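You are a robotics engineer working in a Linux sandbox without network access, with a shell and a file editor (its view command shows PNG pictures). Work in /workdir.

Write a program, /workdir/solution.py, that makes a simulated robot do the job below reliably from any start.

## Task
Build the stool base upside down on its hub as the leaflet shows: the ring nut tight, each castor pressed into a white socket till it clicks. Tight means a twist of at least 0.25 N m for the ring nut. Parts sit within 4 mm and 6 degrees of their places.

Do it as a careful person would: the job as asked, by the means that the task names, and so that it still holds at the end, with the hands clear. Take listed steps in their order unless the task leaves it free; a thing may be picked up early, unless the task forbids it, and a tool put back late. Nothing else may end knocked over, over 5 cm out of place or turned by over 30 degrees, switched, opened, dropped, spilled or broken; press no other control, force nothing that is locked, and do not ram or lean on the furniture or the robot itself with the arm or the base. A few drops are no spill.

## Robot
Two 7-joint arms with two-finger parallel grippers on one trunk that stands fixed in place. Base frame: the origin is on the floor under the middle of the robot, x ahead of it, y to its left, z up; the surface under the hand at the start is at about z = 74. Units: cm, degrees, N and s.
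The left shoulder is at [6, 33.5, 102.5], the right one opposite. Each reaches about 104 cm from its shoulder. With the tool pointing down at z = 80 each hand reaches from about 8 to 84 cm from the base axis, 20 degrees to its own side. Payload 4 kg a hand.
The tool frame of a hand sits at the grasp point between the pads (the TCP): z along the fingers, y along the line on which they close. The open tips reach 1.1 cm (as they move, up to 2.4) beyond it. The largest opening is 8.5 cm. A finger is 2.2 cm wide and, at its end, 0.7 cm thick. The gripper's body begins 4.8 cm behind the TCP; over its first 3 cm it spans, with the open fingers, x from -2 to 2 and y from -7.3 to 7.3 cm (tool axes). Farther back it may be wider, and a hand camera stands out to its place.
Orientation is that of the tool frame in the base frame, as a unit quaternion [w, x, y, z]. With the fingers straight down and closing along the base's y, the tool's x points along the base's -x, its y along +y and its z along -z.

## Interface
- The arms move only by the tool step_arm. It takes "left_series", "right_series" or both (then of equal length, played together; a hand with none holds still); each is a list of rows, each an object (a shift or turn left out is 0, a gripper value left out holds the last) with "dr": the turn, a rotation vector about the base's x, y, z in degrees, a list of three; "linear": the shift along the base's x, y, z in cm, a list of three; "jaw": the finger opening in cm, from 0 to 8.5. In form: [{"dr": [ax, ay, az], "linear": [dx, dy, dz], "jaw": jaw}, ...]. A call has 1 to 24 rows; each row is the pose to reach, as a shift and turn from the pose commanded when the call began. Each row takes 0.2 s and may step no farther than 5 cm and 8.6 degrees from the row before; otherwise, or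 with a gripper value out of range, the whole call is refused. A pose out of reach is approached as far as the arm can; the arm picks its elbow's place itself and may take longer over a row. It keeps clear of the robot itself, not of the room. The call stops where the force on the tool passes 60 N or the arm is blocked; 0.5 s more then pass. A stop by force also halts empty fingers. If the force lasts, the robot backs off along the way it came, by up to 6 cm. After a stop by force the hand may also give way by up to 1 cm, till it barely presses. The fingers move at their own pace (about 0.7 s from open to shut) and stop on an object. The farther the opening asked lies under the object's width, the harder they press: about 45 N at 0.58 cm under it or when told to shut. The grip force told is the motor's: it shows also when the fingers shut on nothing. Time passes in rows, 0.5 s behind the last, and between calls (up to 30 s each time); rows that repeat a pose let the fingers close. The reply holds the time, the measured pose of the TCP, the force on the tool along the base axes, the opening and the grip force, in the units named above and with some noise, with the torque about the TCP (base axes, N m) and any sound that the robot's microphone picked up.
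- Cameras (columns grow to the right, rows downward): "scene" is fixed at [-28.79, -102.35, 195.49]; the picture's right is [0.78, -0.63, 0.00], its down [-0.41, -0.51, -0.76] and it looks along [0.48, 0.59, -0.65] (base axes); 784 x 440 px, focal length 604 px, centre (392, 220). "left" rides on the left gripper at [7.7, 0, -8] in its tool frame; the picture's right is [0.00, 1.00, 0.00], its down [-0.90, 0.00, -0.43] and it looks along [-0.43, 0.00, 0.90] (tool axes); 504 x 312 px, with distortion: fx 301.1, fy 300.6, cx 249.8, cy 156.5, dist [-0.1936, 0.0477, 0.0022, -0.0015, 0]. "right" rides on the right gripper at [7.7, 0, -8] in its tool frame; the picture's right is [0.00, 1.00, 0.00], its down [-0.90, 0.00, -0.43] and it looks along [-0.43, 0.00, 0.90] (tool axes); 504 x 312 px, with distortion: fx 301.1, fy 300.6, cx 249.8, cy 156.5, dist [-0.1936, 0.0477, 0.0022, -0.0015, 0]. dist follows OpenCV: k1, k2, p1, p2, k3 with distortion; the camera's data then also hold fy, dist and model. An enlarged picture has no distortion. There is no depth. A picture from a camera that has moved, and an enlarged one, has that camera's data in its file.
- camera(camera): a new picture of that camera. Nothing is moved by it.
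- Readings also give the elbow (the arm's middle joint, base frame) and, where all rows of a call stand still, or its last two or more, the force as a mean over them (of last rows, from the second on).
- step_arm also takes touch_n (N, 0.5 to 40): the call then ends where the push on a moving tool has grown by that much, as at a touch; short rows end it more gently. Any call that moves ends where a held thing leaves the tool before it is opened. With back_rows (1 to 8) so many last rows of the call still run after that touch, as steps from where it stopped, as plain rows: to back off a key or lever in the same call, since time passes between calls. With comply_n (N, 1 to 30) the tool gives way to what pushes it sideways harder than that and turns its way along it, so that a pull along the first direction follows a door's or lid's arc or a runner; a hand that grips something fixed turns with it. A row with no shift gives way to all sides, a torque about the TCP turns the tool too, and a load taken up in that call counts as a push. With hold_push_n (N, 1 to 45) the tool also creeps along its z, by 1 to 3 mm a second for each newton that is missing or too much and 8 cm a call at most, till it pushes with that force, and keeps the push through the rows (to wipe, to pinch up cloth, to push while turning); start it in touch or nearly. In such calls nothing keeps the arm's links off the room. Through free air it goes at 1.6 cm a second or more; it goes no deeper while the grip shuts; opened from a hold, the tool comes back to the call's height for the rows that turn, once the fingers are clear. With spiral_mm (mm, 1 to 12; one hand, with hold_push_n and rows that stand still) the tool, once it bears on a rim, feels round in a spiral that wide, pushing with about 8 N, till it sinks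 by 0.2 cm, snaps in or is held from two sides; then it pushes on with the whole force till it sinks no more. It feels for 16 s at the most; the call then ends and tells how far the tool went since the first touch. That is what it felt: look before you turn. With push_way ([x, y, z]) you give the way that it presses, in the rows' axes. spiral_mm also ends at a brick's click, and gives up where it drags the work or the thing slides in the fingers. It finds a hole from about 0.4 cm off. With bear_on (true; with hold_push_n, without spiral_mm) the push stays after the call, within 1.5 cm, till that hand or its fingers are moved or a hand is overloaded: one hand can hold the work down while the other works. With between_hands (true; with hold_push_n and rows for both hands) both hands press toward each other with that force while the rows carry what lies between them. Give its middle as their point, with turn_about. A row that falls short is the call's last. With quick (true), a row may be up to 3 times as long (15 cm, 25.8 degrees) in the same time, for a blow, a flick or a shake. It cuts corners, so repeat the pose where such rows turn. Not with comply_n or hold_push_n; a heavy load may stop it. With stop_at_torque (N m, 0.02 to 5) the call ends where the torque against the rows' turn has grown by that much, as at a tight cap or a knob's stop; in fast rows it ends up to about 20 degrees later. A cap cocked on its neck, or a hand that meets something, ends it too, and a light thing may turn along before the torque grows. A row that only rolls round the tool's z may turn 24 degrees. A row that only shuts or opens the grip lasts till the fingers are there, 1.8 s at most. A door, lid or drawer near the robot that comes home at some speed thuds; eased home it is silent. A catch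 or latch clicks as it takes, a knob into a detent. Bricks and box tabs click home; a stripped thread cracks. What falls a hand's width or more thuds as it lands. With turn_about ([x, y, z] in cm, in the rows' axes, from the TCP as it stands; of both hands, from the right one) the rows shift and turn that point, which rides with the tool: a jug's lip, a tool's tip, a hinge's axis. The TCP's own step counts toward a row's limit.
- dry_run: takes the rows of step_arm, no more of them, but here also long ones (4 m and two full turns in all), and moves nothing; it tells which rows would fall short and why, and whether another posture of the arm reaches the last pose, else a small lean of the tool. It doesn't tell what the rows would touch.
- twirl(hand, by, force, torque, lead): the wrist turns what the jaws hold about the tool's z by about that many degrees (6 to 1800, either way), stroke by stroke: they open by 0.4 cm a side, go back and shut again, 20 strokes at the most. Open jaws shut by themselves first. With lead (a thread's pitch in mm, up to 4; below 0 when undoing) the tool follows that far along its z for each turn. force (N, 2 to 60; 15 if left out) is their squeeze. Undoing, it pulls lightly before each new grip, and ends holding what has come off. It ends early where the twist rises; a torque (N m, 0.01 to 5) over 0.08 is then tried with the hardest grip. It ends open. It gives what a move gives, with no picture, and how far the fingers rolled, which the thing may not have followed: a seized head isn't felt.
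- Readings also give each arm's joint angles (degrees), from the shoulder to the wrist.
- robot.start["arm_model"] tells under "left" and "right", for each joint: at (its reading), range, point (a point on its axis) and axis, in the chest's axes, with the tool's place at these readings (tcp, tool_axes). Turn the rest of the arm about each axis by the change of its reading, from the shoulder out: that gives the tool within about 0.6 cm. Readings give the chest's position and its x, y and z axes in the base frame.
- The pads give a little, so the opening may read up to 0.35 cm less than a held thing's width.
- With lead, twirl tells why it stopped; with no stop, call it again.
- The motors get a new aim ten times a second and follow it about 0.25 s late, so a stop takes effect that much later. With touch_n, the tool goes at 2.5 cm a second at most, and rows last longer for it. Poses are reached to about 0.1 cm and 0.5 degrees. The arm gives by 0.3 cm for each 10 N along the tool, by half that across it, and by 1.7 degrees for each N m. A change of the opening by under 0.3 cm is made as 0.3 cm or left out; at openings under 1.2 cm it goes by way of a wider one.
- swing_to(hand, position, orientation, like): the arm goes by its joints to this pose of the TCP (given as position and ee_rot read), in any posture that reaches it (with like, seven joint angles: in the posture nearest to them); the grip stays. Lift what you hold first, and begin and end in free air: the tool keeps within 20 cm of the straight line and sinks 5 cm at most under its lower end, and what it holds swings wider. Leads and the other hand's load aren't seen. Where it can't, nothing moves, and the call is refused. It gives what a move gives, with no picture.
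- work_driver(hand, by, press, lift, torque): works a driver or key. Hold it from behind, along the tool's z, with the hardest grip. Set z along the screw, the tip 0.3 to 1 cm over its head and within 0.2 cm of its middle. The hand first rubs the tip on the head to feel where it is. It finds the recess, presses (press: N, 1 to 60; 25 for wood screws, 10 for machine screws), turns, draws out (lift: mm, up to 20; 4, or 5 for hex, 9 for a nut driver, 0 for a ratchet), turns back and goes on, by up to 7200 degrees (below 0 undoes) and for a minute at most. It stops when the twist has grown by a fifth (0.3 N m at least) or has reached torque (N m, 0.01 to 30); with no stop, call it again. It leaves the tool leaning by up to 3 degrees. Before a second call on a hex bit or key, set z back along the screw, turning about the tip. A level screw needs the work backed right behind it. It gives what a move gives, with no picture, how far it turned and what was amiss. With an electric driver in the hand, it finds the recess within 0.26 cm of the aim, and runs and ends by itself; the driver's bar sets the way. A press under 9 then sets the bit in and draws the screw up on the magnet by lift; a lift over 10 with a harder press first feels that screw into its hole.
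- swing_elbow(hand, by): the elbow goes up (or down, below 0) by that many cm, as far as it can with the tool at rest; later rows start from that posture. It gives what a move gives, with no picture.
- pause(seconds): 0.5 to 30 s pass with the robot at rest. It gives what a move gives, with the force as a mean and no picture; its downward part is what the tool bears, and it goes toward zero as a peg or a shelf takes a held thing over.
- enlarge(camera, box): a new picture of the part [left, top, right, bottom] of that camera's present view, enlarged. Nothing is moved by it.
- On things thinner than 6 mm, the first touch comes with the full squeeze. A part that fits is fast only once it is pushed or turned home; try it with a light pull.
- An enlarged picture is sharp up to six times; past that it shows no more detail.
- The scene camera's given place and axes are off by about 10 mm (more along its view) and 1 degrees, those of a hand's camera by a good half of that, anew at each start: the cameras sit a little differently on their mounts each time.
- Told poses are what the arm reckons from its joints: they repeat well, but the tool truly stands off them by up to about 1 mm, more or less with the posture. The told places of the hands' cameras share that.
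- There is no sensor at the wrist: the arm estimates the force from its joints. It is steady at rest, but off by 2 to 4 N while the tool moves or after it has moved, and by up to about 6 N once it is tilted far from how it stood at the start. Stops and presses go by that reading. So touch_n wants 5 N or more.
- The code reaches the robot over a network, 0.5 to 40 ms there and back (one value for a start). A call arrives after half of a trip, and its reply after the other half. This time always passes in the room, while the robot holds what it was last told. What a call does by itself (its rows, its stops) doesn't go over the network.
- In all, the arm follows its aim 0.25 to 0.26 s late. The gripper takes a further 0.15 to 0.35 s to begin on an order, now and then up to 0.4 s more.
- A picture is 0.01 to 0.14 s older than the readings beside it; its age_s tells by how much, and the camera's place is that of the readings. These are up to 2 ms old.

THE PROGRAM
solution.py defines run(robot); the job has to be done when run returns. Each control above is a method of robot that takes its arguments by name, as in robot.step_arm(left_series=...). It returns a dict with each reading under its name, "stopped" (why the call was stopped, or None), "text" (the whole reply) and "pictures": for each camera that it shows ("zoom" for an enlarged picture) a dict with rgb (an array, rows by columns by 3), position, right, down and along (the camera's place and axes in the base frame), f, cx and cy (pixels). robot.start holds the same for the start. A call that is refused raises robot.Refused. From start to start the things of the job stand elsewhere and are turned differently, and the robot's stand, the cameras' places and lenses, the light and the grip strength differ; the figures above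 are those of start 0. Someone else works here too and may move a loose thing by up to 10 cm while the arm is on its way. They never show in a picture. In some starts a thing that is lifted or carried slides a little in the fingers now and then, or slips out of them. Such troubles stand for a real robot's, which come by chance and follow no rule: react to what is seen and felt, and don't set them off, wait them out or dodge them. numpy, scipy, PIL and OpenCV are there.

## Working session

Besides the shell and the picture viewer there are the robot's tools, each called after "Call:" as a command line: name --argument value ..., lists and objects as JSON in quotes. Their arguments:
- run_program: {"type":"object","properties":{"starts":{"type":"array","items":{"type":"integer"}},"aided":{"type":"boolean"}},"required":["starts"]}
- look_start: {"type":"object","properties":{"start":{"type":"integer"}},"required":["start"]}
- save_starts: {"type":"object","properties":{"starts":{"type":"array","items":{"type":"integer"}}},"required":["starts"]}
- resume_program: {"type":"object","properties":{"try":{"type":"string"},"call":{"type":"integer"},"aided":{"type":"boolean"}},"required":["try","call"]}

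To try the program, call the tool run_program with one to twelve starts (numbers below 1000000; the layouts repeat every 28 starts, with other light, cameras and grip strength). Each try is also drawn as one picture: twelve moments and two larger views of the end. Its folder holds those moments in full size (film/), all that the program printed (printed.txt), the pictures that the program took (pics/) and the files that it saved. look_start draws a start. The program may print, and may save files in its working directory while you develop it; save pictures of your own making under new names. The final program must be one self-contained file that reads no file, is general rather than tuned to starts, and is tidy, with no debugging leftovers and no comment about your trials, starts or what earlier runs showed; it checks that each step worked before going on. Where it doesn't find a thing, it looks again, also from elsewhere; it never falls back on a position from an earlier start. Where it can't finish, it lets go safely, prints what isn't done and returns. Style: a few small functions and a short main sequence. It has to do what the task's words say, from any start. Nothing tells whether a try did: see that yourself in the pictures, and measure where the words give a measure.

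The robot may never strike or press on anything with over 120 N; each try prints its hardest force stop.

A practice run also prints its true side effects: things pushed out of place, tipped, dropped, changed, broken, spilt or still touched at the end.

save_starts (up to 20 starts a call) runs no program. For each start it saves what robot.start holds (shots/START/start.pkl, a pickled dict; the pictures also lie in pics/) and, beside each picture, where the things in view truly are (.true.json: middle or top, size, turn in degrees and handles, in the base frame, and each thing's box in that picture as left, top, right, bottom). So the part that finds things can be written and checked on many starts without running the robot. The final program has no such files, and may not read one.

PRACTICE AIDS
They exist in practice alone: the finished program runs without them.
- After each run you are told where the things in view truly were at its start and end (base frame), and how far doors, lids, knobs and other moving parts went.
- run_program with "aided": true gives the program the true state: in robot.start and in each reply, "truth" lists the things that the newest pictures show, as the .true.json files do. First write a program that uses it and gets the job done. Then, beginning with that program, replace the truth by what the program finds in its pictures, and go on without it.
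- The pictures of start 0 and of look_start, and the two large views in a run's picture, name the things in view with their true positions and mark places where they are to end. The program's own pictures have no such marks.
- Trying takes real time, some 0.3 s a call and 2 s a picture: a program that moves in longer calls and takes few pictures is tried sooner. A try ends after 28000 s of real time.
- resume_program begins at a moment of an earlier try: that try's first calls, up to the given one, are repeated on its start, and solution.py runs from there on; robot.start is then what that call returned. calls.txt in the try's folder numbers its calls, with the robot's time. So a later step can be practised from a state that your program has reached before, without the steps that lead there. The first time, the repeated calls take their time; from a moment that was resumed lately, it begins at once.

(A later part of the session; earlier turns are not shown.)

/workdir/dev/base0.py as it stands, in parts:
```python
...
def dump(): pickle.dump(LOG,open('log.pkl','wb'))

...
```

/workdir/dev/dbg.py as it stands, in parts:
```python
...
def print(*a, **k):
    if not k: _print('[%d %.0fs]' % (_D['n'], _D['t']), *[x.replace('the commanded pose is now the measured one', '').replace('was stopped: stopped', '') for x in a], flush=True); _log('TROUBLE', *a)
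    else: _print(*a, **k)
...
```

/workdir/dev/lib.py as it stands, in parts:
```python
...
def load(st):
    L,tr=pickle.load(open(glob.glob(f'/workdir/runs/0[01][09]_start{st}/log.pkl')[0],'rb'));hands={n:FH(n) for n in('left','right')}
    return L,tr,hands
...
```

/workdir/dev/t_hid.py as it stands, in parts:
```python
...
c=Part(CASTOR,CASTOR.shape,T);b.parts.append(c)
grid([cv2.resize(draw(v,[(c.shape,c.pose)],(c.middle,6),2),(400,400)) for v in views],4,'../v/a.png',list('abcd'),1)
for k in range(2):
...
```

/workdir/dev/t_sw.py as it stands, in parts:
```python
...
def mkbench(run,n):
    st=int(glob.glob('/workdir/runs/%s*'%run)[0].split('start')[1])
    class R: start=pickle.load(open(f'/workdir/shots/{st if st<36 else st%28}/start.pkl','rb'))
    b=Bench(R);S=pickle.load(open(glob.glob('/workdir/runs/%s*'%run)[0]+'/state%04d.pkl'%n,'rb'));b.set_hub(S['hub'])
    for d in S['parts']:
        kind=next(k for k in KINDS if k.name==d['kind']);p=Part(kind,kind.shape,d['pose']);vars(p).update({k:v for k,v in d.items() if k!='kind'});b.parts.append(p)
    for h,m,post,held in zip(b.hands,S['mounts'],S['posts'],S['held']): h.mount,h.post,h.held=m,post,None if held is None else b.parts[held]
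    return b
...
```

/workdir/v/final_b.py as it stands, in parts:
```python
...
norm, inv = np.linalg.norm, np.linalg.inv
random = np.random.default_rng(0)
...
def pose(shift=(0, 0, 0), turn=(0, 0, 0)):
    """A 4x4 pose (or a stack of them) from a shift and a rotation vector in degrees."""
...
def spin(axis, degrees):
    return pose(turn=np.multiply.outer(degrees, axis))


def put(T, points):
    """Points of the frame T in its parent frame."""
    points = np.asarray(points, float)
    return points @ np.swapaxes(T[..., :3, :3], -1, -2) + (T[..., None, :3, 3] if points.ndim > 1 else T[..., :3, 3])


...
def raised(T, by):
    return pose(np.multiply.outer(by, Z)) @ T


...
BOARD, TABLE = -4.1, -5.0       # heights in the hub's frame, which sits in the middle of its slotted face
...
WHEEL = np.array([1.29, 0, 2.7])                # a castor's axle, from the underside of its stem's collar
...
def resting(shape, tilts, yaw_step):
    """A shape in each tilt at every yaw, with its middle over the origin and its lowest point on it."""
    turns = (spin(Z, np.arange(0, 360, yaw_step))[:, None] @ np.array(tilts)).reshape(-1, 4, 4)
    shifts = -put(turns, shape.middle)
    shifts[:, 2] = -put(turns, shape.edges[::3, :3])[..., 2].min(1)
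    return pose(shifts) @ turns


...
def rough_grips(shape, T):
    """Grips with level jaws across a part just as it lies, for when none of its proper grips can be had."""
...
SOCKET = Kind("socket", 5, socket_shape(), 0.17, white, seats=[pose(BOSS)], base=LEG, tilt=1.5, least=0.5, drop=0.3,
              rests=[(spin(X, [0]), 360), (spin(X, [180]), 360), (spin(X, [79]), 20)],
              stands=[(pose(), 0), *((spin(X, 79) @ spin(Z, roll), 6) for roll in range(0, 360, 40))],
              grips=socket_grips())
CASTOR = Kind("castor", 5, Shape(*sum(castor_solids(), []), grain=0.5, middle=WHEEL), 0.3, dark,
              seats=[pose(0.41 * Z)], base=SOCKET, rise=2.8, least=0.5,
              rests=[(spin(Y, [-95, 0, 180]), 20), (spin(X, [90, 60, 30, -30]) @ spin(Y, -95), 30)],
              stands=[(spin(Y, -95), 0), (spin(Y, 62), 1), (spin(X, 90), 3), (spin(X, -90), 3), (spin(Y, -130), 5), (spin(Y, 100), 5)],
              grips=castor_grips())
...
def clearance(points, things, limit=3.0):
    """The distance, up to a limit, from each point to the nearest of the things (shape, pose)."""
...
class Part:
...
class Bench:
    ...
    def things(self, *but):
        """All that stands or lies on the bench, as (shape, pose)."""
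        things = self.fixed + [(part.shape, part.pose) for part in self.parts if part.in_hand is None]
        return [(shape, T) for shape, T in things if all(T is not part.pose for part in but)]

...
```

```bash
cd /workdir; cat src/50_hand.py; cat dev/dbg.py; cat build.sh; ls dev
```

```text
# ---------------------------------------------------------------- hands

class Trouble(Exception):
    """A step didn't work out."""


TRAVEL_HEIGHT, HOVER = SURFACE + 19, 6.5
CLUTTER = SURFACE + 8.5         # how high things may reach whose place isn't known


class Hand:
    def __init__(self, robot, name):
        self.robot, self.name, self.side = robot, name, 1 if name == "left" else -1
        self.shoulder = SHOULDER * (1, self.side, 1)
        self.post = tool_pose((38, 48 * self.side, 112), 0, 10)     # where it waits and watches
        self.mount, self.drift = pose(), pose()                     # the camera's error, and what is left of that at the post
        self.held, self.clicked = None, False
        self.read(robot.start)

    def read(self, reply):
        w, *turn = reply[self.name + "_ee_rot"]
        self.pose = pose(reply[self.name + "_position"], Rotation.from_quat([*turn, w]).as_rotvec(degrees=True))
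        self.gap, self.joints = reply[self.name + "_finger_gap"], np.array(reply[self.name + "_joint angles"])
        self.force = np.array(reply[self.name + "_force"])
        self.clicked |= any(line.startswith("heard") and "snap" in line for line in reply["text"].splitlines())
        return reply

    def call(self, control, **arguments):
        try:
            return self.read(getattr(self.robot, control)(**arguments))
        except self.robot.Refused as why:
            raise Trouble(str(why)) from None

    def step(self, rows, **options):
        return self.call("step_arm", **{self.name + "_series": rows}, **options)

    def jaw(self, opening):
        if abs(opening - self.gap) > 0.15:
            self.step([{"jaw": float(min(opening, 8.5))}])

    def move(self, T, pace=3.5, **options):
        """Go straight to a pose, at so many cm a row; tells why the move was stopped, if it was."""
        for _ in range(6):
            shift, turn = T[:3, 3] - self.pose[:3, 3], turn_between(self.pose, T)
            count = int(max(norm(shift) / pace, norm(turn) / 7)) + 1
            rows = [{"linear": (shift * k / count).tolist(), "dr": (turn * k / count).tolist()} for k in range(1, min(count, 24) + 1)]
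            stopped = self.step(rows, **options)["stopped"]
            if stopped or count <= 24:
                return stopped

    def reach(self, T, within=0.5, **options):
        """Go straight to a pose and make sure of being there."""
        for tries in range(4):
            off = norm(T[:3, 3] - self.pose[:3, 3]) + norm(turn_between(self.pose, T)) / 10
            if off < max(within, (0, 0.16, 0.25, 0.5)[tries]):
                return
            if stopped := self.move(T, **options):
                raise Trouble(f"the {self.name} hand was stopped: {stopped}")
        raise Trouble(f"the {self.name} hand fell short")

    def above(self, T, height=TRAVEL_HEIGHT):
        """Poses over the given ones at the height for swings, drawn in as far as the arm needs."""
        T = raised(T, np.maximum(height - T[..., 2, 3], 0))
        wrist = put(T, -HAND * Z) - self.shoulder
        spare = np.sqrt(np.maximum((UPPER + FORE - 3) ** 2 - wrist[..., 2:] ** 2, 0)) - norm(wrist[..., :2], axis=-1, keepdims=True)
        return pose(unit(wrist * (1, 1, 0)) * np.clip(spare, -15, 0)) @ T

    def posture(self, T, sink=0.0, height=TRAVEL_HEIGHT):
        """For poses that the tool comes down to, and sinks under: the joint angles above them, and the slack on the way."""
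        (q, slack), *lower = (postures(self.side, P) for P in (self.above(T, height), T, raised(T, -sink)))
        for lower_q, lower_slack in lower:
            slack = np.where(abs(lower_q - q).max(-1) < 70, np.minimum(slack, lower_slack), -99)
        chosen = np.arange(len(T)), (np.minimum(slack, 15) - (0, 2, 2, 5, 5)).argmax(1)
        return q[chosen], slack[chosen]

    def effort(self, T):
        """How awkward it is to work at these poses; infinite where it can't be done."""
        lean, slack = angle(T[..., :3, 2], -Z), np.zeros(T.shape[:-2])
        near = (lean < 62) & (norm(put(T, -HAND * Z) - self.shoulder, axis=-1) < UPPER + FORE - 1)
        if near.any():
            slack[near] = self.posture(raised(T[near], HOVER), HOVER)[1]
        return np.where(slack > 5, np.maximum(20 - slack, 0) / 6 + (lean / 45) ** 3, np.inf)

    def points(self):
        """Points all over the hand and what it holds, in the tool's frame."""
        load = [put(self.held.in_hand, self.held.shape.skin)] if self.held else []
        return np.vstack([hand_points(self.gap), *load])

    def sweep(self, T, grip):
        """Points that the hand passes as it comes down to a pose and shuts in a grip."""
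        way = np.array([T, raised(T, HOVER), (raised(T, HOVER) + self.above(T)) / 2, self.above(T)])
        return np.vstack([put(T, hand_points(grip.width)), *put(way, hand_points(grip.opening))])

    def pose_at(self, joints):
        start = self.robot.start
        return frame(start["chest position"], start["chest axes"]) @ forward(start["arm_model"][self.name], joints)

    def swing(self, T, joints, splits=4):
        """Go to a pose by the joints, in shorter legs if the robot won't do it in one."""
        x, y, z, w = Rotation.from_matrix(T[:3, :3]).as_quat()
        try:
            reply = self.call("swing_to", hand=self.name, position=T[:3, 3].tolist(), orientation=[w, x, y, z], like=joints.tolist())
        except Trouble:
            if not splits:
                raise
            halfway = (self.joints + joints) / 2
            self.swing(self.pose_at(halfway[None])[0], halfway, splits - 1)
            return self.swing(T, joints, splits - 1)
        if reply["stopped"]:
            raise Trouble(f"the {self.name} arm's swing was stopped: {reply['stopped']}")

    def route(self, joints, lift, things):
        """The room on a swing to these joint angles, with the arm drawn up halfway by so many degrees, and its angles there."""
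        halfway = (self.joints + joints) / 2 - lift * np.eye(7)[1]
        path = self.pose_at(np.vstack([np.linspace(self.joints, halfway, 9), np.linspace(halfway, joints, 9)])[1:-1])
        points = put(path, self.points())
        return min(clearance(points, things, 2.5).min(), points[..., 2].min() - CLUTTER) - lift / 50, lift, halfway

    def travel(self, T, things, sink=0.0):
        """Rise, swing over as high as the things ask for, and come down to a pose."""
        for height in (TRAVEL_HEIGHT, TRAVEL_HEIGHT + 7):
            self.reach(self.above(self.pose, height), 1.5)
            joints = self.posture(T[None], sink, height)[0][0]
            room, lift, halfway = max(self.route(joints, lift, things) for lift in (0, 12, 25, 40))
            if room > 1:
                break
        if lift:
            self.swing(self.pose_at(halfway[None])[0], halfway)
        self.swing(self.above(T, height), joints)
        self.reach(T)

    def viewpoint(self, point, distance, heading, slant, things):
        """A pose from which the camera sees a point, as nearly as may be toward a heading and at a slant from the vertical."""
        aside, steeper = (a.ravel() for a in np.meshgrid(np.arange(-180, 180, 10), np.arange(-20, 21, 5)))
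        T = tool_pose((0, 0, 0), heading + aside, slant + steeper - LENS_TILT)
        T = pose(point - put(T @ LENS, distance * Z)) @ T
        cost = 0.3 * abs(aside) + abs(steeper) + np.where(self.posture(T)[1] > 6, 0, np.inf)
        for i in np.argsort(cost)[:np.isfinite(cost).sum()]:
            if clearance(put(T[i], self.points()), things).min() > 2.5:
                return T[i]
        raise Trouble(f"the {self.name} camera can't get a view")

    def look(self, point=None, radius=0.0):
        """The camera's whole view, or the ball round a point, as sharp as it can be had."""
        lens = self.robot.start["pictures"][self.name]
        size = np.array(lens["rgb"].shape[1::-1], float)
        centre = half = size / 2
        self.call("pause", seconds=0.5)
        if self.held and self.gap < 1:
            raise Trouble(f"the {self.held.kind.name} has slipped out")
        if point is not None:
            seen = put(inv(self.pose @ LENS @ self.mount), point)
            ray = np.clip(seen[:2] / max(seen[2], 1), -1, 1)
            pixel = ray * lens["f"] * (1 + np.polyval([lens["dist"][1], lens["dist"][0], 0], ray @ ray)) + (lens["cx"], lens["cy"])
            half = half * np.clip(radius * lens["f"] / norm(seen) / half[1], 1 / 6, 1)
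            centre = np.clip(pixel, half, size - half)
        spans = [(-1, 0.05), (-0.05, 1)] if half[0] > size[0] / 8 else [(-1, 1)]
        boxes = [np.round(centre + half * np.transpose([across, down])).ravel().tolist() for down in spans for across in spans]
        return View(self, [self.robot.enlarge(camera=self.name, box=box)["pictures"]["zoom"] for box in boxes])




# ======== development aids (not part of the final program)
import time as _time, sys as _sys, traceback as _tb, pickle as _pk
np.set_printoptions(precision=2, suppress=True, linewidth=200)
_CAP = 6000
_D = dict(n=0, t=0.0, t0=_time.time(), pic=0)
def _say(*a): print('[%d %.0fs %.0f]' % (_D['n'], _D['t'], _time.time() - _D['t0']), *a, flush=True)
def _nm(shape): return next((k.name for k in KINDS if k.shape is shape), 'hub' if shape is HUB else 'wheels' if shape is WHEELS else 'other')
def _ps(T): return '%s r%s' % (T[:3, 3], turn_between(pose(), T).round(1))
_LOG = open('log.txt', 'w')
def _log(*a): print('[%d %.0fs %.0f]' % (_D['n'], _D['t'], _time.time() - _D['t0']), *a, file=_LOG, flush=True)
_call = Hand.call
def _dcall(self, control, **k):
    if _time.time() - _D['t0'] > _CAP or _D['t'] > 3600: raise KeyboardInterrupt('cap')
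    try: r = _call(self, control, **k)
    except Trouble as e: _log('REFUSED', self.joints.round(), np.round(k.get('like', 0)), bool(self.held)); raise
    _D['n'] += 1; _D['t'] = r.get('time_s', _D['t'])
    if _sys._getframe(2).f_code.co_name == 'press': _D['F'] = _D.get('F', 0) + 1
    if control not in ('enlarge', 'pause'):
        o = {a: b for a, b in k.items() if not a.endswith('series') and a not in ('position', 'orientation', 'like', 'hand')}
        rows = k.get(self.name + '_series', [])
        extra = [l for l in r['text'].split('\n') if l.strip() and ('click' in l or not l.startswith(('left_', 'right_', 'chest', 'time_s', 'stops so', 'stopped'))) and 'joints allow' not in l] + [str(r['stopped'] or '')[:150]]
        _log(self.name[0], control[:5], len(rows), {a: np.round(b, 2).tolist() for a, b in rows[-1].items()} if rows else '', o or '', '->', self.pose[:3, 3], 'g', self.gap, 'F', self.force, 'q', self.joints.round().astype(int) if control == 'swing_to' else '', ' | '.join(extra)[:500])
    return r
Hand.call = _dcall
_vinit = View.__init__
def _dvinit(self, hand, tiles):
    _vinit(self, hand, tiles); _D['n'] += len(tiles); self.n = _D['n']
    _pk.dump(dict(hand=hand.name, pose=hand.pose, gap=hand.gap, mount=hand.mount, tiles=[{**t, 'rgb': cv2.imencode('.jpg', t['rgb'], [1, 96])[1]} for t in tiles]), open('view%04d.pkl' % self.n, 'wb'))
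View.__init__ = _dvinit
_FITS = open('fits.pkl', 'wb')
def _logfit(_fit):
  def f(shape, T, views, others=(), *a, **k):
    R, s = _fit(shape, T, views, others, *a, **k)
    fr = _sys._getframe(1)
    while fr.f_code.co_name in ('<listcomp>', '<genexpr>', 'best'): fr = fr.f_back
    who = fr.f_code.co_name
    if who not in ('polish', 'pads_seen', 'track'):
        _log('  ' + _fit.__name__, who, _nm(shape), [v.n for v in views], 'sup %.2f' % s, 'moved', put(R, shape.middle) - put(T, shape.middle), turn_between(T, R).round(1))
        _pk.dump(dict(n=_D['n'], who=who, name=_nm(shape), T0=T, T=R, sup=s, views=[(v.n, v.camera) for v in views], args=(a, k),
                      others=[(_nm(o), P) for o, P in others or ()]), _FITS); _FITS.flush()
    return R, s
  return f
fit, track = _logfit(fit), _logfit(track)
def _wrap(cls, name, after):
    f = getattr(cls, name) if cls else globals()[name]
    def g(*a, **k):
        t = _time.time(); r = f(*a, **k); after(r, _time.time() - t, *a, **k); return r
    setattr(cls, name, g) if cls else globals().__setitem__(name, g)
def _state(b): 
    _pk.dump(dict(hub=b.hub, mounts=[h.mount for h in b.hands], drifts=[h.drift for h in b.hands], posts=[h.post for h in b.hands], held=[b.parts.index(h.held) if h.held else None for h in b.hands],
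                  parts=[{**{a: v for a, v in vars(p).items() if a not in ('kind', 'shape')}, 'kind': p.kind.name} for p in b.parts]), open('state%04d.pkl' % _D['n'], 'wb'))
_wrap(Bench, 'survey', lambda r, t, b: (_say('survey', _ps(b.hub), [len(b.loose(k)) for k in KINDS], 'drift', *[h.drift[:3, 3] for h in b.hands]), _state(b)))
_wrap(Bench, 'spot', lambda r, t, b, kind, *a: _log('spot', kind.name, '%.0fs' % t, [(p.middle, int(angle(p.pose[:3, 2], Z))) for p in b.loose(kind)]))
_wrap(Bench, 'plan', lambda r, t, b, part, start, goals: _sys._getframe(2).f_code.co_name == 'fetch' and _log('plan', part.kind.name, part.middle, len(goals), '%.1fs' % t, r and ('%.1f' % r.cost, r.hand.name, r.goal[:3, 3], 'lean %.0f %.0f' % tuple(angle((P @ r.grip.pose)[:3, 2], -Z) for P in (part.pose, r.goal)))))
_wrap(Bench, 'set_aside', lambda r, t, b, part, *a: (_log('aside', part.kind.name, r, part.middle), _D.__setitem__('aside', _D.get('aside', '') + part.kind.name[0] * bool(r))))
_wrap(Bench, 'look_for', lambda r, t, b, kind, near: _say('look_for', kind.name, near))
_wrap(Bench, 'line_up', lambda r, t, b, hand, *a: (_log('lined up', hand.held.kind.name, _ps(r)), _state(b)))
_wrap(Bench, 'let_go', lambda r, t, b, hand: _state(b))
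_wrap(None, 'press', lambda r, t, hand: _log('press', _D['F']))
_wrap(None, 'with_stem', lambda r, t, T, *a: _log('  stem', turn_between(T, r).round()))
_wrap(None, 'lower', lambda r, t, hand, *a, **k: (_say if r > (0.8 if hand.held.kind is CASTOR else 0.35) else _log)('lower', hand.held.kind.name, hand.name[0], '%.2f' % r, hand.force))
_fetch = Bench.fetch
def _dfetch(b, *a): _state(b); _log('FETCH', a[0].name); return _fetch(b, *a)
Bench.fetch = _dfetch
_print = print
def print(*a, **k):
    if not k: _print('[%d %.0fs]' % (_D['n'], _D['t']), *[x.replace('the commanded pose is now the measured one', '').replace('was stopped: stopped', '') for x in a], flush=True); _log('TROUBLE', *a)
    else: _print(*a, **k)
_BENCH = []
_binit = Bench.__init__
def _dbinit(b, robot):
    _BENCH.append(b)
    if robot.start.get('time_s', 0) > 0:
        folder, n = open('/workdir/dev/resume.txt').read().split()
        robot.start = {**_pk.load(open('/workdir/shots/%s/start.pkl' % folder.split('start')[1], 'rb')), **{k: v for k, v in robot.start.items() if k != 'pictures'}}
        _binit(b, robot); S = _pk.load(open('/workdir/runs/%s/state%04d.pkl' % (folder, int(n)), 'rb')); b.set_hub(S['hub']); _D['n'] = int(n)
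        for d in S['parts']:
            kind = next(k for k in KINDS if k.name == d['kind']); p = Part(kind, kind.shape, d['pose']); vars(p).update({k: v for k, v in d.items() if k != 'kind'}); b.parts.append(p)
        for h, m, post, held in zip(b.hands, S['mounts'], S['posts'], S['held']): h.mount, h.post, h.held = m, post, None if held is None else b.parts[held]
        for h, drift in zip(b.hands, S['drifts']): h.drift = drift
        Bench.survey = lambda b: None
    else: _binit(b, robot)
Bench.__init__ = _dbinit
_run = run
def run(robot):
    try: _run(robot)
    except BaseException: print(' '.join('%s:%d' % (f.name, f.lineno) for f in _tb.extract_tb(_sys.exc_info()[2])), repr(_sys.exc_info()[1]))
    _say('end', [len(_BENCH[0].fitted(k)) for k in KINDS], 'aside', _D.get('aside'), 'presses', _D.get('F')); _state(_BENCH[0]); import resource; _log('cpu', resource.getrusage(0)[:3])
cd /workdir; cat src/*.py "$@" > solution.py; python3 -c "
import time;t=time.time();exec(open('solution.py').read().split('# ======== dev')[0]);print('ok %.1fs'%(time.time()-t))"
all.sh
base0.py
cal.pkl
dbg.py
e1.py
e2.py
e3.py
e4.py
e5.py
ed.py
fit_fix.py
fit_hub.py
fit_leg.py
fit_parts.py
fit_small.py
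fitdev.py
fitdev2.py
lg.sh
lib.py
look5.py
mounts1.pkl
near.pkl
ortho.py
resume.txt
sheet.py
show.py
st_grab.py
stop.py
t_23.py
t_26.py
t_68.py
t_a.py
t_all.py
t_b.py
t_c.py
t_cal.py
t_cal2.py
t_cal3.py
t_cal4.py
t_col.py
t_draw.py
t_drop.py
t_edge.py
t_far.py
t_fing.py
t_fing2.py
t_ghost.py
t_hid.py
t_hub.py
t_j.py
t_k.py
t_l.py
t_l2.py
t_m.py
t_mem.py
t_near.py
t_o.py
t_p.py
t_plan.py
t_q.py
t_r.py
t_reg.py
t_s.py
t_slips.py
t_st2.py
t_st3.py
t_st4.py
t_st5.py
t_stem.py
t_sw.py
t_tr.py
t_why.py
vw.py
x1.py
x_rough.py
```

```bash
cd /workdir; python3 dev/sheet.py 043_start145 v/a.png 908 977 993 1001 1063 1092
```

```text
(no output)
```

View /workdir/v/a.png

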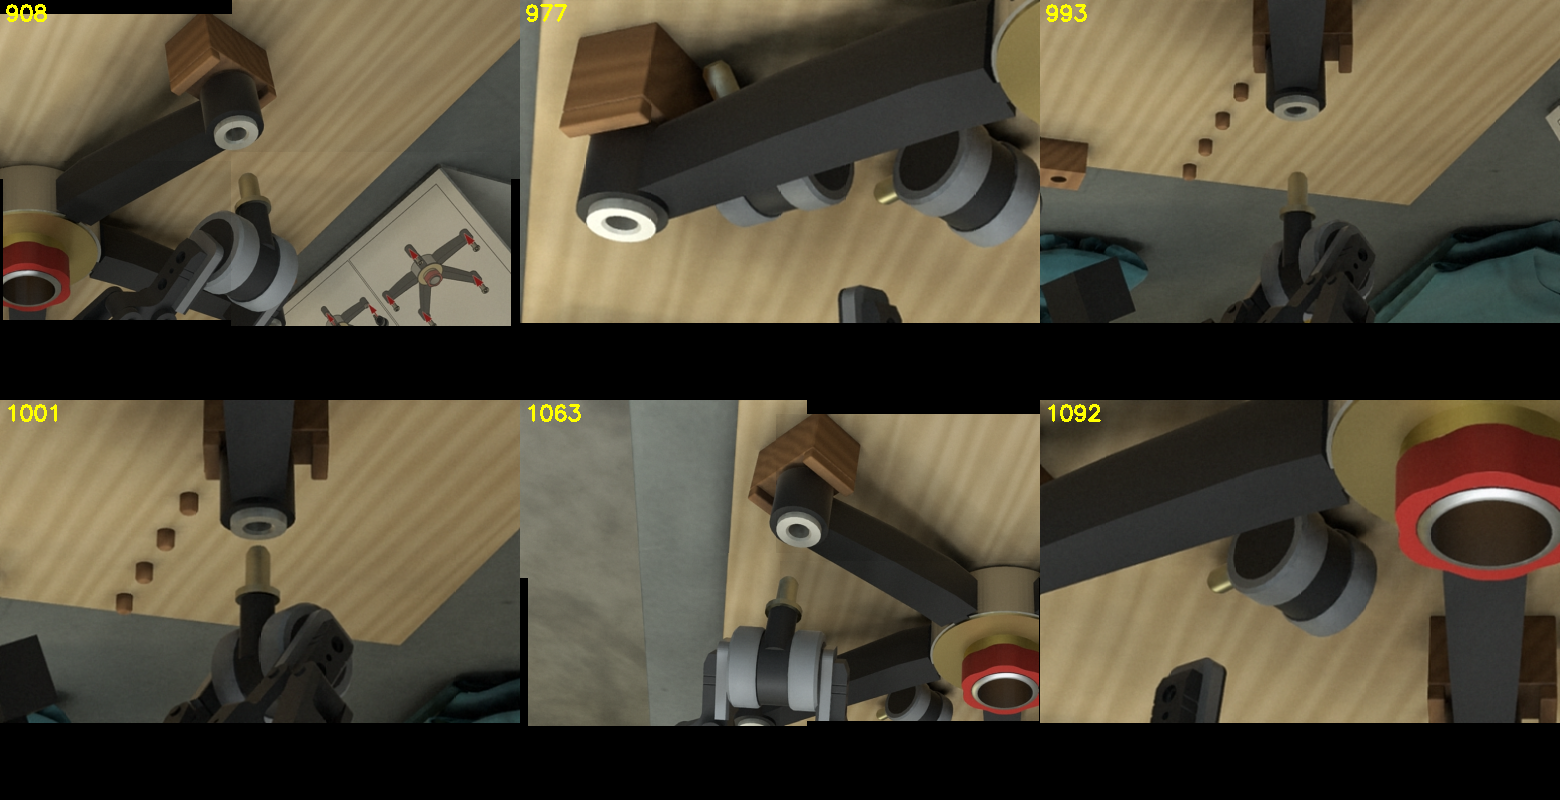

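```bash
cd /workdir; cat dev/t_sw.py; cat dev/t_drop.py | head -60; cat dev/x_rough.py; cat src/30_arm.py | head -90; cat dev/lib.py | head -30
```

```text
from lib import *
def mkbench(run,n):
    st=int(glob.glob('/workdir/runs/%s*'%run)[0].split('start')[1])
    class R: start=pickle.load(open(f'/workdir/shots/{st if st<36 else st%28}/start.pkl','rb'))
    b=Bench(R);S=pickle.load(open(glob.glob('/workdir/runs/%s*'%run)[0]+'/state%04d.pkl'%n,'rb'));b.set_hub(S['hub'])
    for d in S['parts']:
        kind=next(k for k in KINDS if k.name==d['kind']);p=Part(kind,kind.shape,d['pose']);vars(p).update({k:v for k,v in d.items() if k!='kind'});b.parts.append(p)
    for h,m,post,held in zip(b.hands,S['mounts'],S['posts'],S['held']): h.mount,h.post,h.held=m,post,None if held is None else b.parts[held]
    return b
if __name__=='__main__':
    b=mkbench('016',441)
    s=b.loose(SOCKET)[0];print(s.middle)
    leg=min([l for l in b.fitted(LEG) if l.middle[1]<-5],key=lambda l:-l.middle[0])
    p=b.plan(s,s.pose,leg.pose@pose(BOSS+1.2*Z)@YAWS);h=p.hand
    A=raised(s.pose@p.grip.pose,HOVER);B=raised(p.goal@p.grip.pose,1.7)
    qa,qb=h.posture(A[None],HOVER)[0][0],h.posture(B[None],2.9)[0][0];print(qa,qb)
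    st=h.robot.start;path=frame(st["chest position"],st["chest axes"])@forward(st['arm_model'][h.name],np.linspace(qa,qb,12));print(path[:,:3,3])
import glob,re,pickle,numpy as np
np.set_printoptions(precision=0,suppress=True)
for f in sorted(glob.glob('/workdir/runs/02[4-9]*/log.txt')+glob.glob('/workdir/runs/03*/log.txt')):
    L=open(f).read().split('\n')
    for i,l in enumerate(L):
        if 'TROUBLE fit_castor' in l and ('left the tool' in l or 'slipped' in l):
            pos=[x for x in L[:i] if '->' in x][-1].split('->')[1].split(']')[0]
            prev=[x for x in L[:i] if 'spot castor' in x][-1]
            out=None
            for x in L[i:]:
                if 'spot castor' in x: out=x
                if 'FETCH' in x: break
            last=re.findall(r'array\(\[([^\]]*)\]\), (\d+)',out or '')
            print(f.split('/')[-2],l.split()[0],pos,'->',last[-1:] )


# ======== dev experiment: forced rough grips
_rg = rough_grips
def rough_grips(shape, T):
    least = 4.9 if shape is CASTOR.shape else 0
    return [g for g in _rg(shape, T) if g.width > least and angle((T @ g.pose)[:3, 2], -Z) > 25]
def _run(robot):
    b = Bench(robot); b.survey()
    for part in b.loose(CASTOR)[:4] + b.loose(SOCKET)[:1]:
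        if part not in b.parts: continue
        kind, keep = part.kind, part.kind.grips
        _picks = Bench.picks
        Bench.picks = lambda s, p, start, grips: [] if grips is keep else _picks(s, p, start, grips)
        _take = Bench.take
        def take(s, hand, p, grip):
            try: _take(s, hand, p, grip)
            finally: _say('  take', p.kind.name, 'width %.2f open %.2f gap %.2f' % (grip.width, grip.opening, hand.gap), 'lean %.0f' % angle(hand.pose[:3, 2], -Z))
        Bench.take = take
        try:
            was = part.middle; r = b.set_aside(part); _say('aside', kind.name, r, was, '->', part.middle)
            if part in b.parts and part.handled:
                p0 = part.middle; b.look_round(p0); _say('   seen', min(norm(p.middle - p0) for p in b.loose(kind)).round(1))
        except Trouble as t:
            _say('trouble', t); b.recover()
        Bench.picks, Bench.take = _picks, _take
    for h in b.hands: b.park(h)
# ---------------------------------------------------------------- arm kinematics

SHOULDER, UPPER, FORE, HAND = np.array([6, 33, 102.5]), 42.08, 31.44, 30.95
JOINT_RANGE = np.array([175, 126, 175, 145, 175, 117, 175])
DOWN = np.diag([-1.0, 1, -1, 1])        # fingers down, camera on the robot's side
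LENS = np.array([[0, -0.9024, -0.431, 7.7], [1, 0, 0, 0], [0, -0.431, 0.9024, -8], [0, 0, 0, 1]])
LENS_TILT = 25.5


def tool_pose(at, heading=0.0, lean=0.0):
    """The fingers at a place, leaning from the vertical toward a heading; the camera is on the other side."""
    return pose(at) @ spin(Z, heading) @ spin(Y, -np.asarray(lean)) @ DOWN


def postures(side, T, swivels=(0, -20, 20, -45, 45)):
    """For tool poses (n, 4, 4): joint angles (n, k, 7) and how far each posture is from a limit, in degrees."""
    tx, tz = T[:, None, :3, 0], T[:, None, :3, 2]
    to_wrist = T[:, None, :3, 3] - HAND * tz - SHOULDER * (1, side, 1)
    far, way = norm(to_wrist, axis=-1, keepdims=True), unit(to_wrist)
    along = (UPPER ** 2 - FORE ** 2 + far ** 2) / (2 * far)
    up, swivel = unit(Z - way[..., 2:] * way), np.radians(swivels)[:, None]
    out = np.cos(swivel) * up + np.sin(swivel) * np.cross(way, up)
    elbow = along * way + np.sqrt(np.maximum(UPPER ** 2 - along ** 2, 0.1)) * out
    links = [np.broadcast_to(Z, elbow.shape), unit(elbow), unit(to_wrist - elbow), np.broadcast_to(tz, elbow.shape)]
    hinges = [Y] + [unit(np.cross(a, b)) for a, b in zip(links, links[1:])] + [np.cross(tx, tz)]
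    q = []
    for i, link in enumerate(links):
        roll = np.arctan2(np.sum(np.cross(hinges[i], hinges[i + 1]) * link, -1), np.sum(hinges[i] * hinges[i + 1], -1))
        q += [np.degrees(roll) * side * (-1 if i == 0 else 1)] + [angle(link, after) for after in links[i + 1:i + 2]]
    q = np.stack(q, -1)
    slack = np.minimum((JOINT_RANGE - abs(q)).min(-1), 5 * (UPPER + FORE - far[..., 0]))
    return q, np.minimum(slack, 90 - q[..., 1])


def forward(model, q):
    """The tool's poses, in the chest's frame, at joint angles (n, 7)."""
    T = np.eye(4)
    for at, point, axis, angles in zip(model["at"], model["point"], model["axis"], q.T):
        T = T @ pose(point) @ spin(np.array(axis), angles - at) @ pose(-np.array(point))
    return T @ frame(model["tcp"], model["tool_axes"])


import sys,pickle,time,glob,os
os.environ['OMP_NUM_THREADS']=os.environ['OPENBLAS_NUM_THREADS']='1'
for f in sorted(glob.glob('/workdir/src/*.py')): exec(compile(open(f).read(),f,'exec'))
from show import grid
cv2.setNumThreads(1)
np.set_printoptions(precision=2,suppress=True,linewidth=170)
class FH:
    def __init__(s,n): s.name=n;s.mount=np.eye(4);s.white=np.ones(3,np.float32)*255*200;s.gap=8.5
def mkview(l,hands):
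    h=hands[l['hand']];p=l['pics'][0];C=pose(p['position'],Rotation.from_matrix(np.transpose([p[k] for k in('right','down','along')])).as_rotvec(degrees=True));h.pose=l['T'] if 'exact' in l else C@inv(LENS);h.gap=l['gap']
    v=View(h,[{**p,'rgb':cv2.imdecode(p['rgb'],1)} for p in l['pics']]);v.tag=l['tag'];return v
def load(st):
    L,tr=pickle.load(open(glob.glob(f'/workdir/runs/0[01][09]_start{st}/log.pkl')[0],'rb'));hands={n:FH(n) for n in('left','right')}
    return L,tr,hands
def draw(v,items,crop=None,scale=1,others=()):
    im=np.clip(v.image**2/255,0,255).astype(np.uint8)
    if scale!=1: im=cv2.resize(im,None,fx=scale,fy=scale,interpolation=cv2.INTER_CUBIC)
    for sh,T,*c in items:
        e=visible_edges(sh,T,v,others)
        for q in v.pixels(put(inv(v.camera)@T,e[:,:3])): cv2.circle(im,tuple(np.round(((q+.5)*scale-.5)*16).astype(int)),11,c[0] if c else (0,255,0),-1,cv2.LINE_AA,4)
    if crop is not None:
        p,r=crop;c=put(inv(v.camera),p);q=(v.pixels(c)+.5)*scale;R=int(r*v.f/c[2]*scale);im=cv2.getRectSubPix(im,(2*R,2*R),tuple(map(float,q)))
    return im
def box_places(lo,hi,step): return np.stack(np.meshgrid(*[np.arange(a,b+1e-6,step) for a,b in zip(lo,hi)]),-1).reshape(-1,3)
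NAMES={'stool leg':'leg','white socket':'socket','clamp plate':'plate','stool castor':'castor'}
def world(st):
    cal=pickle.load(open('/workdir/dev/cal.pkl','rb'));L,tr,hands=load(st)
    for n in hands: hands[n].mount=cal[st][1][n]
    return cal[st][0],[mkview(l,hands) for l in L if l['tag']=='survey'],tr,hands,L
```

```bash
cd /workdir; cat src/45_find.py; ls runs/039_start76/state* | tr '\n' ' '
```

```text
def about(point, turns):
    return pose(point) @ turns @ pose(-np.asarray(point))


def clearance(points, things, limit=3.0):
    """The distance, up to a limit, from each point to the nearest of the things (shape, pose)."""
    flat = points.reshape(-1, 3)
    gaps, low, high = np.full(len(flat), float(limit)), flat.min(0), flat.max(0)
    for shape, T in things:
        middle = put(T, shape.middle)
        if norm(middle - np.clip(middle, low, high)) < shape.radius + limit:
            local = put(inv(T), flat)
            near = np.flatnonzero(((local > shape.low - limit) & (local < shape.high + limit)).all(1))
            gaps[near] = np.minimum(gaps[near], shape.distance(local[near]))
    return gaps.reshape(points.shape[:-1])


def plausible(shape, poses, things):
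    """A factor that is 1 for poses that rest on the things, and less for those that reach into them or float."""
    gap = clearance(put(poses, shape.skin[::1 if len(poses) == 1 else 4]), things, 1).min(1)
    gap = np.minimum(gap, clearance(put(poses, shape.corners), things, 1).min(1))
    return np.clip(np.minimum(1.3 + 1.5 * gap, 1.15 - 0.4 * gap), 0.01, 1)


STEM_LINE = np.outer(np.linspace(-1.7, -0.2, 6), Z)
STEM_TURNS = about(WHEEL, spin(X, [0, 180])[:, None] @ spin(Y, np.arange(0, 360, 3)))


def gleam(poses, views):
    """How much of a thin bright streak the views show along the stem of a castor in each pose."""
    total, points = 0, put(poses, STEM_LINE).reshape(-1, 3)
    for view in views:
        eye = view.camera[:3, 3]
        size = int(0.45 * view.f / norm(eye - points.mean(0)))
        dot = cv2.getStructuringElement(cv2.MORPH_ELLIPSE, (2 * size + 1,) * 2)
        streaks = cv2.morphologyEx(view.image.mean(2), cv2.MORPH_TOPHAT, dot)
        bright, clear = view.sample(cv2.blur(np.minimum(streaks, 40), (size + 1,) * 2), points)
        way = unit(eye - points)[:, None] * np.arange(0.5, 7, 0.3)[:, None]
        local = put(inv(poses[0]), (points[:, None] + way).reshape(-1, 3)).reshape(way.shape) - WHEEL
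        hidden = ((np.hypot(local[..., 0], local[..., 2]) < 2.1) & (abs(local[..., 1]) < 2.2)).any(1)
        total = total + ((bright - 3) * (clear & ~hidden)).reshape(len(poses), -1).mean(1)
    return total / len(views)


def stem_guesses(T, views, things, hub):
    """A castor, either way round, turned about its axle till its stem is in a hole of the rails or where the views show it."""
    for poses in T @ STEM_TURNS:
        to_hole = norm(put(poses, -2.1 * Z)[:, None] - put(hub, RAIL_HOLES), axis=-1).min(1)
        gap = clearance(put(poses, STEM_LINE), things, 2).min(1)
        likely = (gleam(poses, views) + 3) * np.interp(gap, (0.05, 0.3, 0.5, 0.8), (0, 1, 1, 0.7))
        yield poses[to_hole.argmin() if to_hole.min() < 0.55 else likely.argmax()]


def stem_evidence(poses, views, things):
    """For a castor in each pose, how many cm of the outline of its stem the views show, less those they belie."""
    evidence = np.zeros(len(poses))
    for view in views:
        axle = put(poses[0], WHEEL)
        others, step = in_line(view, axle, 5, things) + [(WHEELS, poses[0])], 0.06 * view.f / norm(view.camera[:3, 3] - axle)
        image = cv2.GaussianBlur(view.image, (0, 0), 0.4 * step)
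        for i, T in enumerate(poses):
            if len(edges := visible_edges(STEM, T, view, others, 0.15)):
                at, across, _ = view.project(T, edges)
                along = across[:, ::-1] * (1, -1)
                colours = colours_at(image, at[:, None] + step * np.stack([across, -across, along, -along], 1))
                over, by = norm(colours[:, ::2] - colours[:, 1::2], axis=2).T
                evidence[i] += 0.15 * np.sum((over - by) / (over + by + 10) - 0.2)
    return evidence


def with_stem(T, views, things):
    """A castor turned about its axle, or end for end, if close views clearly show its stem elsewhere."""
    poses, views = (T @ STEM_TURNS).reshape(-1, 4, 4), [aligned(view, WHEELS, T, things) for view in views]
    sunk = np.maximum(0.25 - clearance(put(poses, STEM_LINE), things, 1).min(1), 0)
    evidence = stem_evidence(poses, views, things) - 4 * sunk
    if evidence.max() < evidence[0] + 0.8:
        return T
    return fit(CASTOR.shape, poses[evidence.argmax()], views, things, 0.12, (0.1, 0.1, 0.1, 2, 2, 2))[0]


def tidied(kind, T):
    """A socket that seems to stand nearly upright does so quite; a lying one, being round, is taken to lie on its -y side."""
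    if kind is not SOCKET:
        return T
    if abs(T[2, 2]) > 0.9:
        return turned_about(T, put(T, kind.shape.middle), np.degrees(np.cross(T[:3, 2], Z * np.sign(T[2, 2]))))
    return T @ spin(Z, -np.degrees(np.arctan2(T[2, 0], T[2, 1])))


def polish(kind, poses, views, things, hub):
    """The best fit near the given poses, and its support."""
    shape, tolerance = kind.shape, kind.tolerance
    fits = [fit(shape, settle(shape, poses, views, tolerance), views, things, 0.6 * tolerance)]
    if kind is CASTOR and fits[0][1] > 0.35:
        fits = [fit(shape, T, views, things, 0.12, (1, 1, 1, 2, 2, 2)) for T in stem_guesses(fits[0][0], views, things, hub)]
    return best((T, support * plausible(shape, T[None], things)[0]) for T, support in fits)


def colour_maps(kind, views, hub):
    """For each view that has the board in it: the view, and where it shows the kind's colour as judged against the board's."""
    for view in views:
        board, clear = view.sample(view.image, put(hub, lattice((-18, -43, BOARD), (21, 43, BOARD), 1)))
        if clear.sum() > 40:
            r, g, b = np.moveaxis(2 * np.log((view.image + 1) / np.percentile(board[clear], 60, axis=0)), 2, 0)
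            yield view, np.float32(kind.colour((r + g + b) / 3, r - b, r - g))


def coloured(kind, points, maps):
    """Which of the points have the kind's colour close by in most views."""
    votes, voters = np.zeros(len(points)), np.zeros(len(points))
    for view, match in maps:
        size = int(1.3 * kind.shape.radius.clip(0, 3.5) * view.f / norm(view.camera[:3, 3] - points, axis=1).min())
        match, clear = view.sample(cv2.blur(match, (size, size)), points)
        votes, voters = votes + (match > 0.08) * clear, voters + clear
    return votes > 0.6 * voters


def colour_share(kind, T, maps):
    """How much of a part at this pose has the kind's colour in the views."""
    match, clear = np.hstack([view.sample(match, put(T, kind.shape.skin)) for view, match in maps])
    return match @ clear / (clear.sum() + 1)


def search(kind, views, low, high, things, hub):
    """Yields the fits of a kind in a region, roughly the likeliest first; what the caller adds to the things is left out."""
    shape = kind.shape
    places = lattice((*low[:2], hub[2, 3] + TABLE), high, 1.5 * kind.tolerance)
    middles = places + put(kind.turns[0], shape.middle)
    maps = list(colour_maps(kind, views, hub))
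    keep = np.flatnonzero(coloured(kind, middles, maps))
    keep = keep[clearance(middles[keep], things, shape.radius + 1) < shape.radius + 0.5] if len(keep) else keep
    if not len(keep):
        return
    places, middles, evidence = places[keep], middles[keep], scan(shape, kind.turns, places[keep], views, kind.tolerance)
    peaks = evidence.max(1) / (1 + sum(view.sample(view.clear, middles)[1] for view in views))
    while True:
        peaks[clearance(middles, things, 1) < -0.2] = 0
        if peaks.max() <= 0:
            return
        near = np.flatnonzero(norm(places[:, :2] - places[peaks.argmax(), :2], axis=1) < 0.3 * shape.radius + 0.8)
        seeing = [view for view in views if (abs(view.pixels(put(inv(view.camera), middles[peaks.argmax()])) / view.size - 0.5) < 0.5).all()]
        poses, value = pose(places[near[evidence[near].argmax(0)]]) @ kind.turns, evidence[near].max(0)
        fits = []
        for rest in range(kind.rests.max() + 1):
            left = kind.rests == rest
            for _ in range(2):
                if left.any() and seeing and not any(support > 0.72 for _, support in fits):
                    first = np.flatnonzero(left)[value[left].argmax()]
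                    alike = left & (np.einsum("nij,ij->n", poses[:, :3, :3], poses[first, :3, :3]) > 2.5)
                    fits.append(polish(kind, poses[alike], seeing, things, hub))
                    left &= ~alike
        peaks[near] = 0
        known = [put(T, shape.middle) for other, T in things if other is shape]
        fits = [(T, support) for T, support in fits
                if colour_share(kind, T, maps) > 0.15 and all(norm(put(T, shape.middle) - middle) > 1.3 for middle in known)]
        if fits:
            yield best(fits)


def hub_near(view, low, high, yaws):
    """The best fit of the hub in a region."""
    places, turns = lattice(low, high, 0.6), spin(Z, yaws)
    evidence, fits = scan(HUB, turns, places, [view], 0.45), []
    while len(fits) < 4 and evidence.max() > 0:
        order = np.argsort(-evidence.max(1))[:8]
        poses = pose(places[order]) @ turns[evidence[order].argmax(1)]
        fits.append(fit(HUB, settle(HUB, poses, [view], 0.35), [view]))
        evidence[norm(places - places[order[0]], axis=1) < 4] = 0
    if fits:
        T = best(fits)[0]
        upright, ray = pose(T[:3, 3], turn_between(pose(), T) * Z), unit((T - view.camera)[:3, 3])
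        fits += [fit(HUB, pose(depth * ray) @ upright, [view]) for depth in (-0.8, -0.4, 0, 0.4, 0.8)]
    return best(fits + [(None, 0)])


runs/039_start76/state0101.pkl runs/039_start76/state0137.pkl runs/039_start76/state0139.pkl runs/039_start76/state0151.pkl runs/039_start76/state0188.pkl runs/039_start76/state0190.pkl runs/039_start76/state0202.pkl runs/039_start76/state0239.pkl runs/039_start76/state0241.pkl runs/039_start76/state0253.pkl runs/039_start76/state0292.pkl runs/039_start76/state0294.pkl runs/039_start76/state0306.pkl runs/039_start76/state0343.pkl runs/039_start76/state0345.pkl runs/039_start76/state0357.pkl runs/039_start76/state0395.pkl runs/039_start76/state0397.pkl runs/039_start76/state0409.pkl runs/039_start76/state0446.pkl runs/039_start76/state0448.pkl runs/039_start76/state0474.pkl runs/039_start76/state0509.pkl runs/039_start76/state0511.pkl runs/039_start76/state0520.pkl runs/039_start76/state0558.pkl runs/039_start76/state0560.pkl runs/039_start76/state0569.pkl runs/039_start76/state0606.pkl runs/039_start76/state0608.pkl runs/039_start76/state0617.pkl runs/039_start76/state0657.pkl runs/039_start76/state0659.pkl runs/039_start76/state0668.pkl runs/039_start76/state0703.pkl runs/039_start76/state0705.pkl runs/039_start76/state0714.pkl runs/039_start76/state0749.pkl runs/039_start76/state0752.pkl runs/039_start76/state0754.pkl runs/039_start76/state0796.pkl runs/039_start76/state0799.pkl runs/039_start76/state0801.pkl runs/039_start76/state0839.pkl runs/039_start76/state0878.pkl runs/039_start76/state0881.pkl runs/039_start76/state0883.pkl runs/039_start76/state0910.pkl runs/039_start76/state0947.pkl runs/039_start76/state0950.pkl runs/039_start76/state0952.pkl runs/039_start76/state0980.pkl runs/039_start76/state1017.pkl runs/039_start76/state1020.pkl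 runs/039_start76/state1025.pkl 
```

```bash
cd /workdir/dev; cat > t_mc.py <<'EOF'
from t_sw import *
kind={'c':CASTOR,'s':SOCKET}[sys.argv[1]]; N=int(sys.argv[2]); snug=len(sys.argv)>3
b=mkbench('039_start76',714)
b.parts=[p for p in b.parts if p.fitted]
rng=np.random.default_rng(1)
tilts={CASTOR:[spin(Y,-95),spin(Y,-95),spin(Y,62),spin(Y,62),spin(X,90)],SOCKET:[spin(X,79),spin(X,79),spin(X,79),spin(X,180)]}[kind]
if kind is CASTOR:
    for a in range(-180,180,5):
        T=resting(kind.shape,[spin(Y,a)],360)[0]; 
        if a in(-95,60,65,70,75,80): print(a,put(T,WHEEL)[2].round(2),put(T,kind.shape.skin)[:,2].min().round(2))
res=[];t0=time.time()
while len(res)<N:
    r,a=25*np.sqrt(rng.uniform()),rng.uniform(0,2*np.pi)
    T=b.hub@pose((r*np.cos(a),r*np.sin(a),BOARD))@spin(Z,rng.uniform(0,360))@resting(kind.shape,[tilts[rng.integers(len(tilts))]],360)[0]
    th=b.things()[1:]+b.bounds
    gap=lambda T: clearance(put(T,kind.shape.skin),th).min()
    if gap(T)<0.02: continue
    if snug:
        d=put(spin(Z,rng.uniform(0,360)),X)*0.15
        for _ in range(50):
            if gap(pose(d)@T)<0.02: break
            T=pose(d)@T
    if put(inv(b.hub),put(T,kind.shape.middle))[0]<-18.5: continue
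    p=Part(kind,kind.shape,T);b.parts.append(p)
    hook=clearance(put(raised(T,np.arange(0.5,7,0.5)),kind.shape.skin),b.things(p)[1:]).min()
    picks=b.picks(p,T,kind.grips); how='grip'
    if not picks:
        picks=b.picks(p,T,list(rough_grips(p.shape,T))); how='rough' if picks else 'none'
    res.append((T,hook,how)); b.parts.remove(p)
pickle.dump(res,open('../v/mc_%s%d.pkl'%(sys.argv[1],snug),'wb'))
from collections import Counter
print(kind.name,snug,Counter((how,'hook' if hook<-0.1 else 'free') for T,hook,how in res),'%.0fs'%(time.time()-t0))
EOF
(timeout 560 python3 t_mc.py c 100 snug & timeout 560 python3 t_mc.py s 100 snug; wait)
```

```text
-95 2.01 -0.01
60 2.0 -0.01
65 2.0 -0.01
70 2.0 -0.01
75 2.0 -0.02
80 2.0 -0.01
castor True Counter({('grip', 'free'): 81, ('grip', 'hook'): 8, ('rough', 'free'): 5, ('none', 'free'): 4, ('none', 'hook'): 2}) 75s
socket True Counter({('grip', 'free'): 54, ('none', 'hook'): 21, ('none', 'free'): 14, ('rough', 'free'): 9, ('rough', 'hook'): 1, ('grip', 'hook'): 1}) 121s
```

```bash
cd /workdir; for f in runs/0{2[4-9],3[0-9],43}_*/printed.txt; do grep -h -E "left the tool|slipped" $f | sed -E "s/^\[[^]]*\] //; s/:.*//" | sed "s#^#$(dirname $f | sed 's#runs/##') #"; done | awk '{k[$2]++; print} END{for(a in k) print a,k[a]}' | tail -50; ls -d runs/0{2[4-9],3[0-9],43}_* | wc -l; cd dev; (timeout 500 python3 t_mc.py c 100 & timeout 500 python3 t_mc.py s 100; wait) | grep Counter
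```

```text
025_start14 fit_leg
025_start14 fit_castor
025_start5 fit_castor
026_start16 fit_castor
026_start31 fit_leg
026_start31 fit_castor
026_start32 fit_castor
030_start41 fit_leg
030_start41 fit_castor
030_start41 fit_castor
031_start20 fit_castor
031_start21 lay_plate
031_start23 fit_leg
031_start47 fit_castor
031_start47 fit_castor
031_start59 fit_leg
031_start59 fit_castor
036_start23 fit_leg
036_start23 fit_castor
036_start23 fit_castor
036_start26 fit_leg
037_start63 fit_socket
037_start63 fit_castor
037_start64 fit_leg
037_start64 fit_castor
037_start67 fit_socket
037_start87 fit_castor
038_start63 fit_castor
038_start73 fit_leg
038_start80 fit_socket
038_start81 fit_castor
039_start102 fit_socket
039_start110 fit_leg
039_start110 fit_leg
039_start110 fit_leg
039_start110 fit_castor
039_start112 fit_socket
039_start115 fit_socket
039_start115 fit_castor
039_start89 fit_leg
039_start90 fit_leg
043_start142 fit_castor
043_start144 fit_leg
043_start145 fit_castor
043_start148 fit_leg
043_start148 fit_castor
fit_leg 16
lay_plate 1
fit_castor 25
fit_socket 6
108
castor False Counter({('grip', 'free'): 96, ('rough', 'free'): 2, ('grip', 'hook'): 1, ('none', 'hook'): 1}) 56s
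socket False Counter({('grip', 'free'): 82, ('none', 'free'): 8, ('none', 'hook'): 5, ('rough', 'free'): 4, ('grip', 'hook'): 1}) 77s
```

```bash
cd /workdir/dev; cat > t_mc2.py <<'EOF'
from t_sw import *
b=mkbench('039_start76',714)
b.parts=[p for p in b.parts if p.fitted]
S=22
def px(p): q=put(inv(b.hub),p); return np.c_[550-q[:,1]*S,550-q[:,0]*S].astype(int)
ims=[]
for k,kind in (('c',CASTOR),('s',SOCKET)):
    im=np.full((1100,1100,3),255,np.uint8)
    for sh,T in b.things()[1:]:
        for q in px(put(T,sh.edges[:,:3])): cv2.circle(im,tuple(q),1,(170,170,170),-1)
    for sn in (0,1):
        for T,hook,how in pickle.load(open(f'../v/mc_{k}{sn}.pkl','rb')):
            if how=='none' or hook<-0.1:
                for q in px(put(T,kind.shape.edges[:,:3])): cv2.circle(im,tuple(q),1,(0,0,255) if how=='none' else (255,100,0),-1)
    ims.append(cv2.resize(im,(750,750),interpolation=cv2.INTER_AREA))
cv2.imwrite('../v/a.png',np.hstack(ims))
EOF
python3 t_mc2.py
```

```text
(no output)
```

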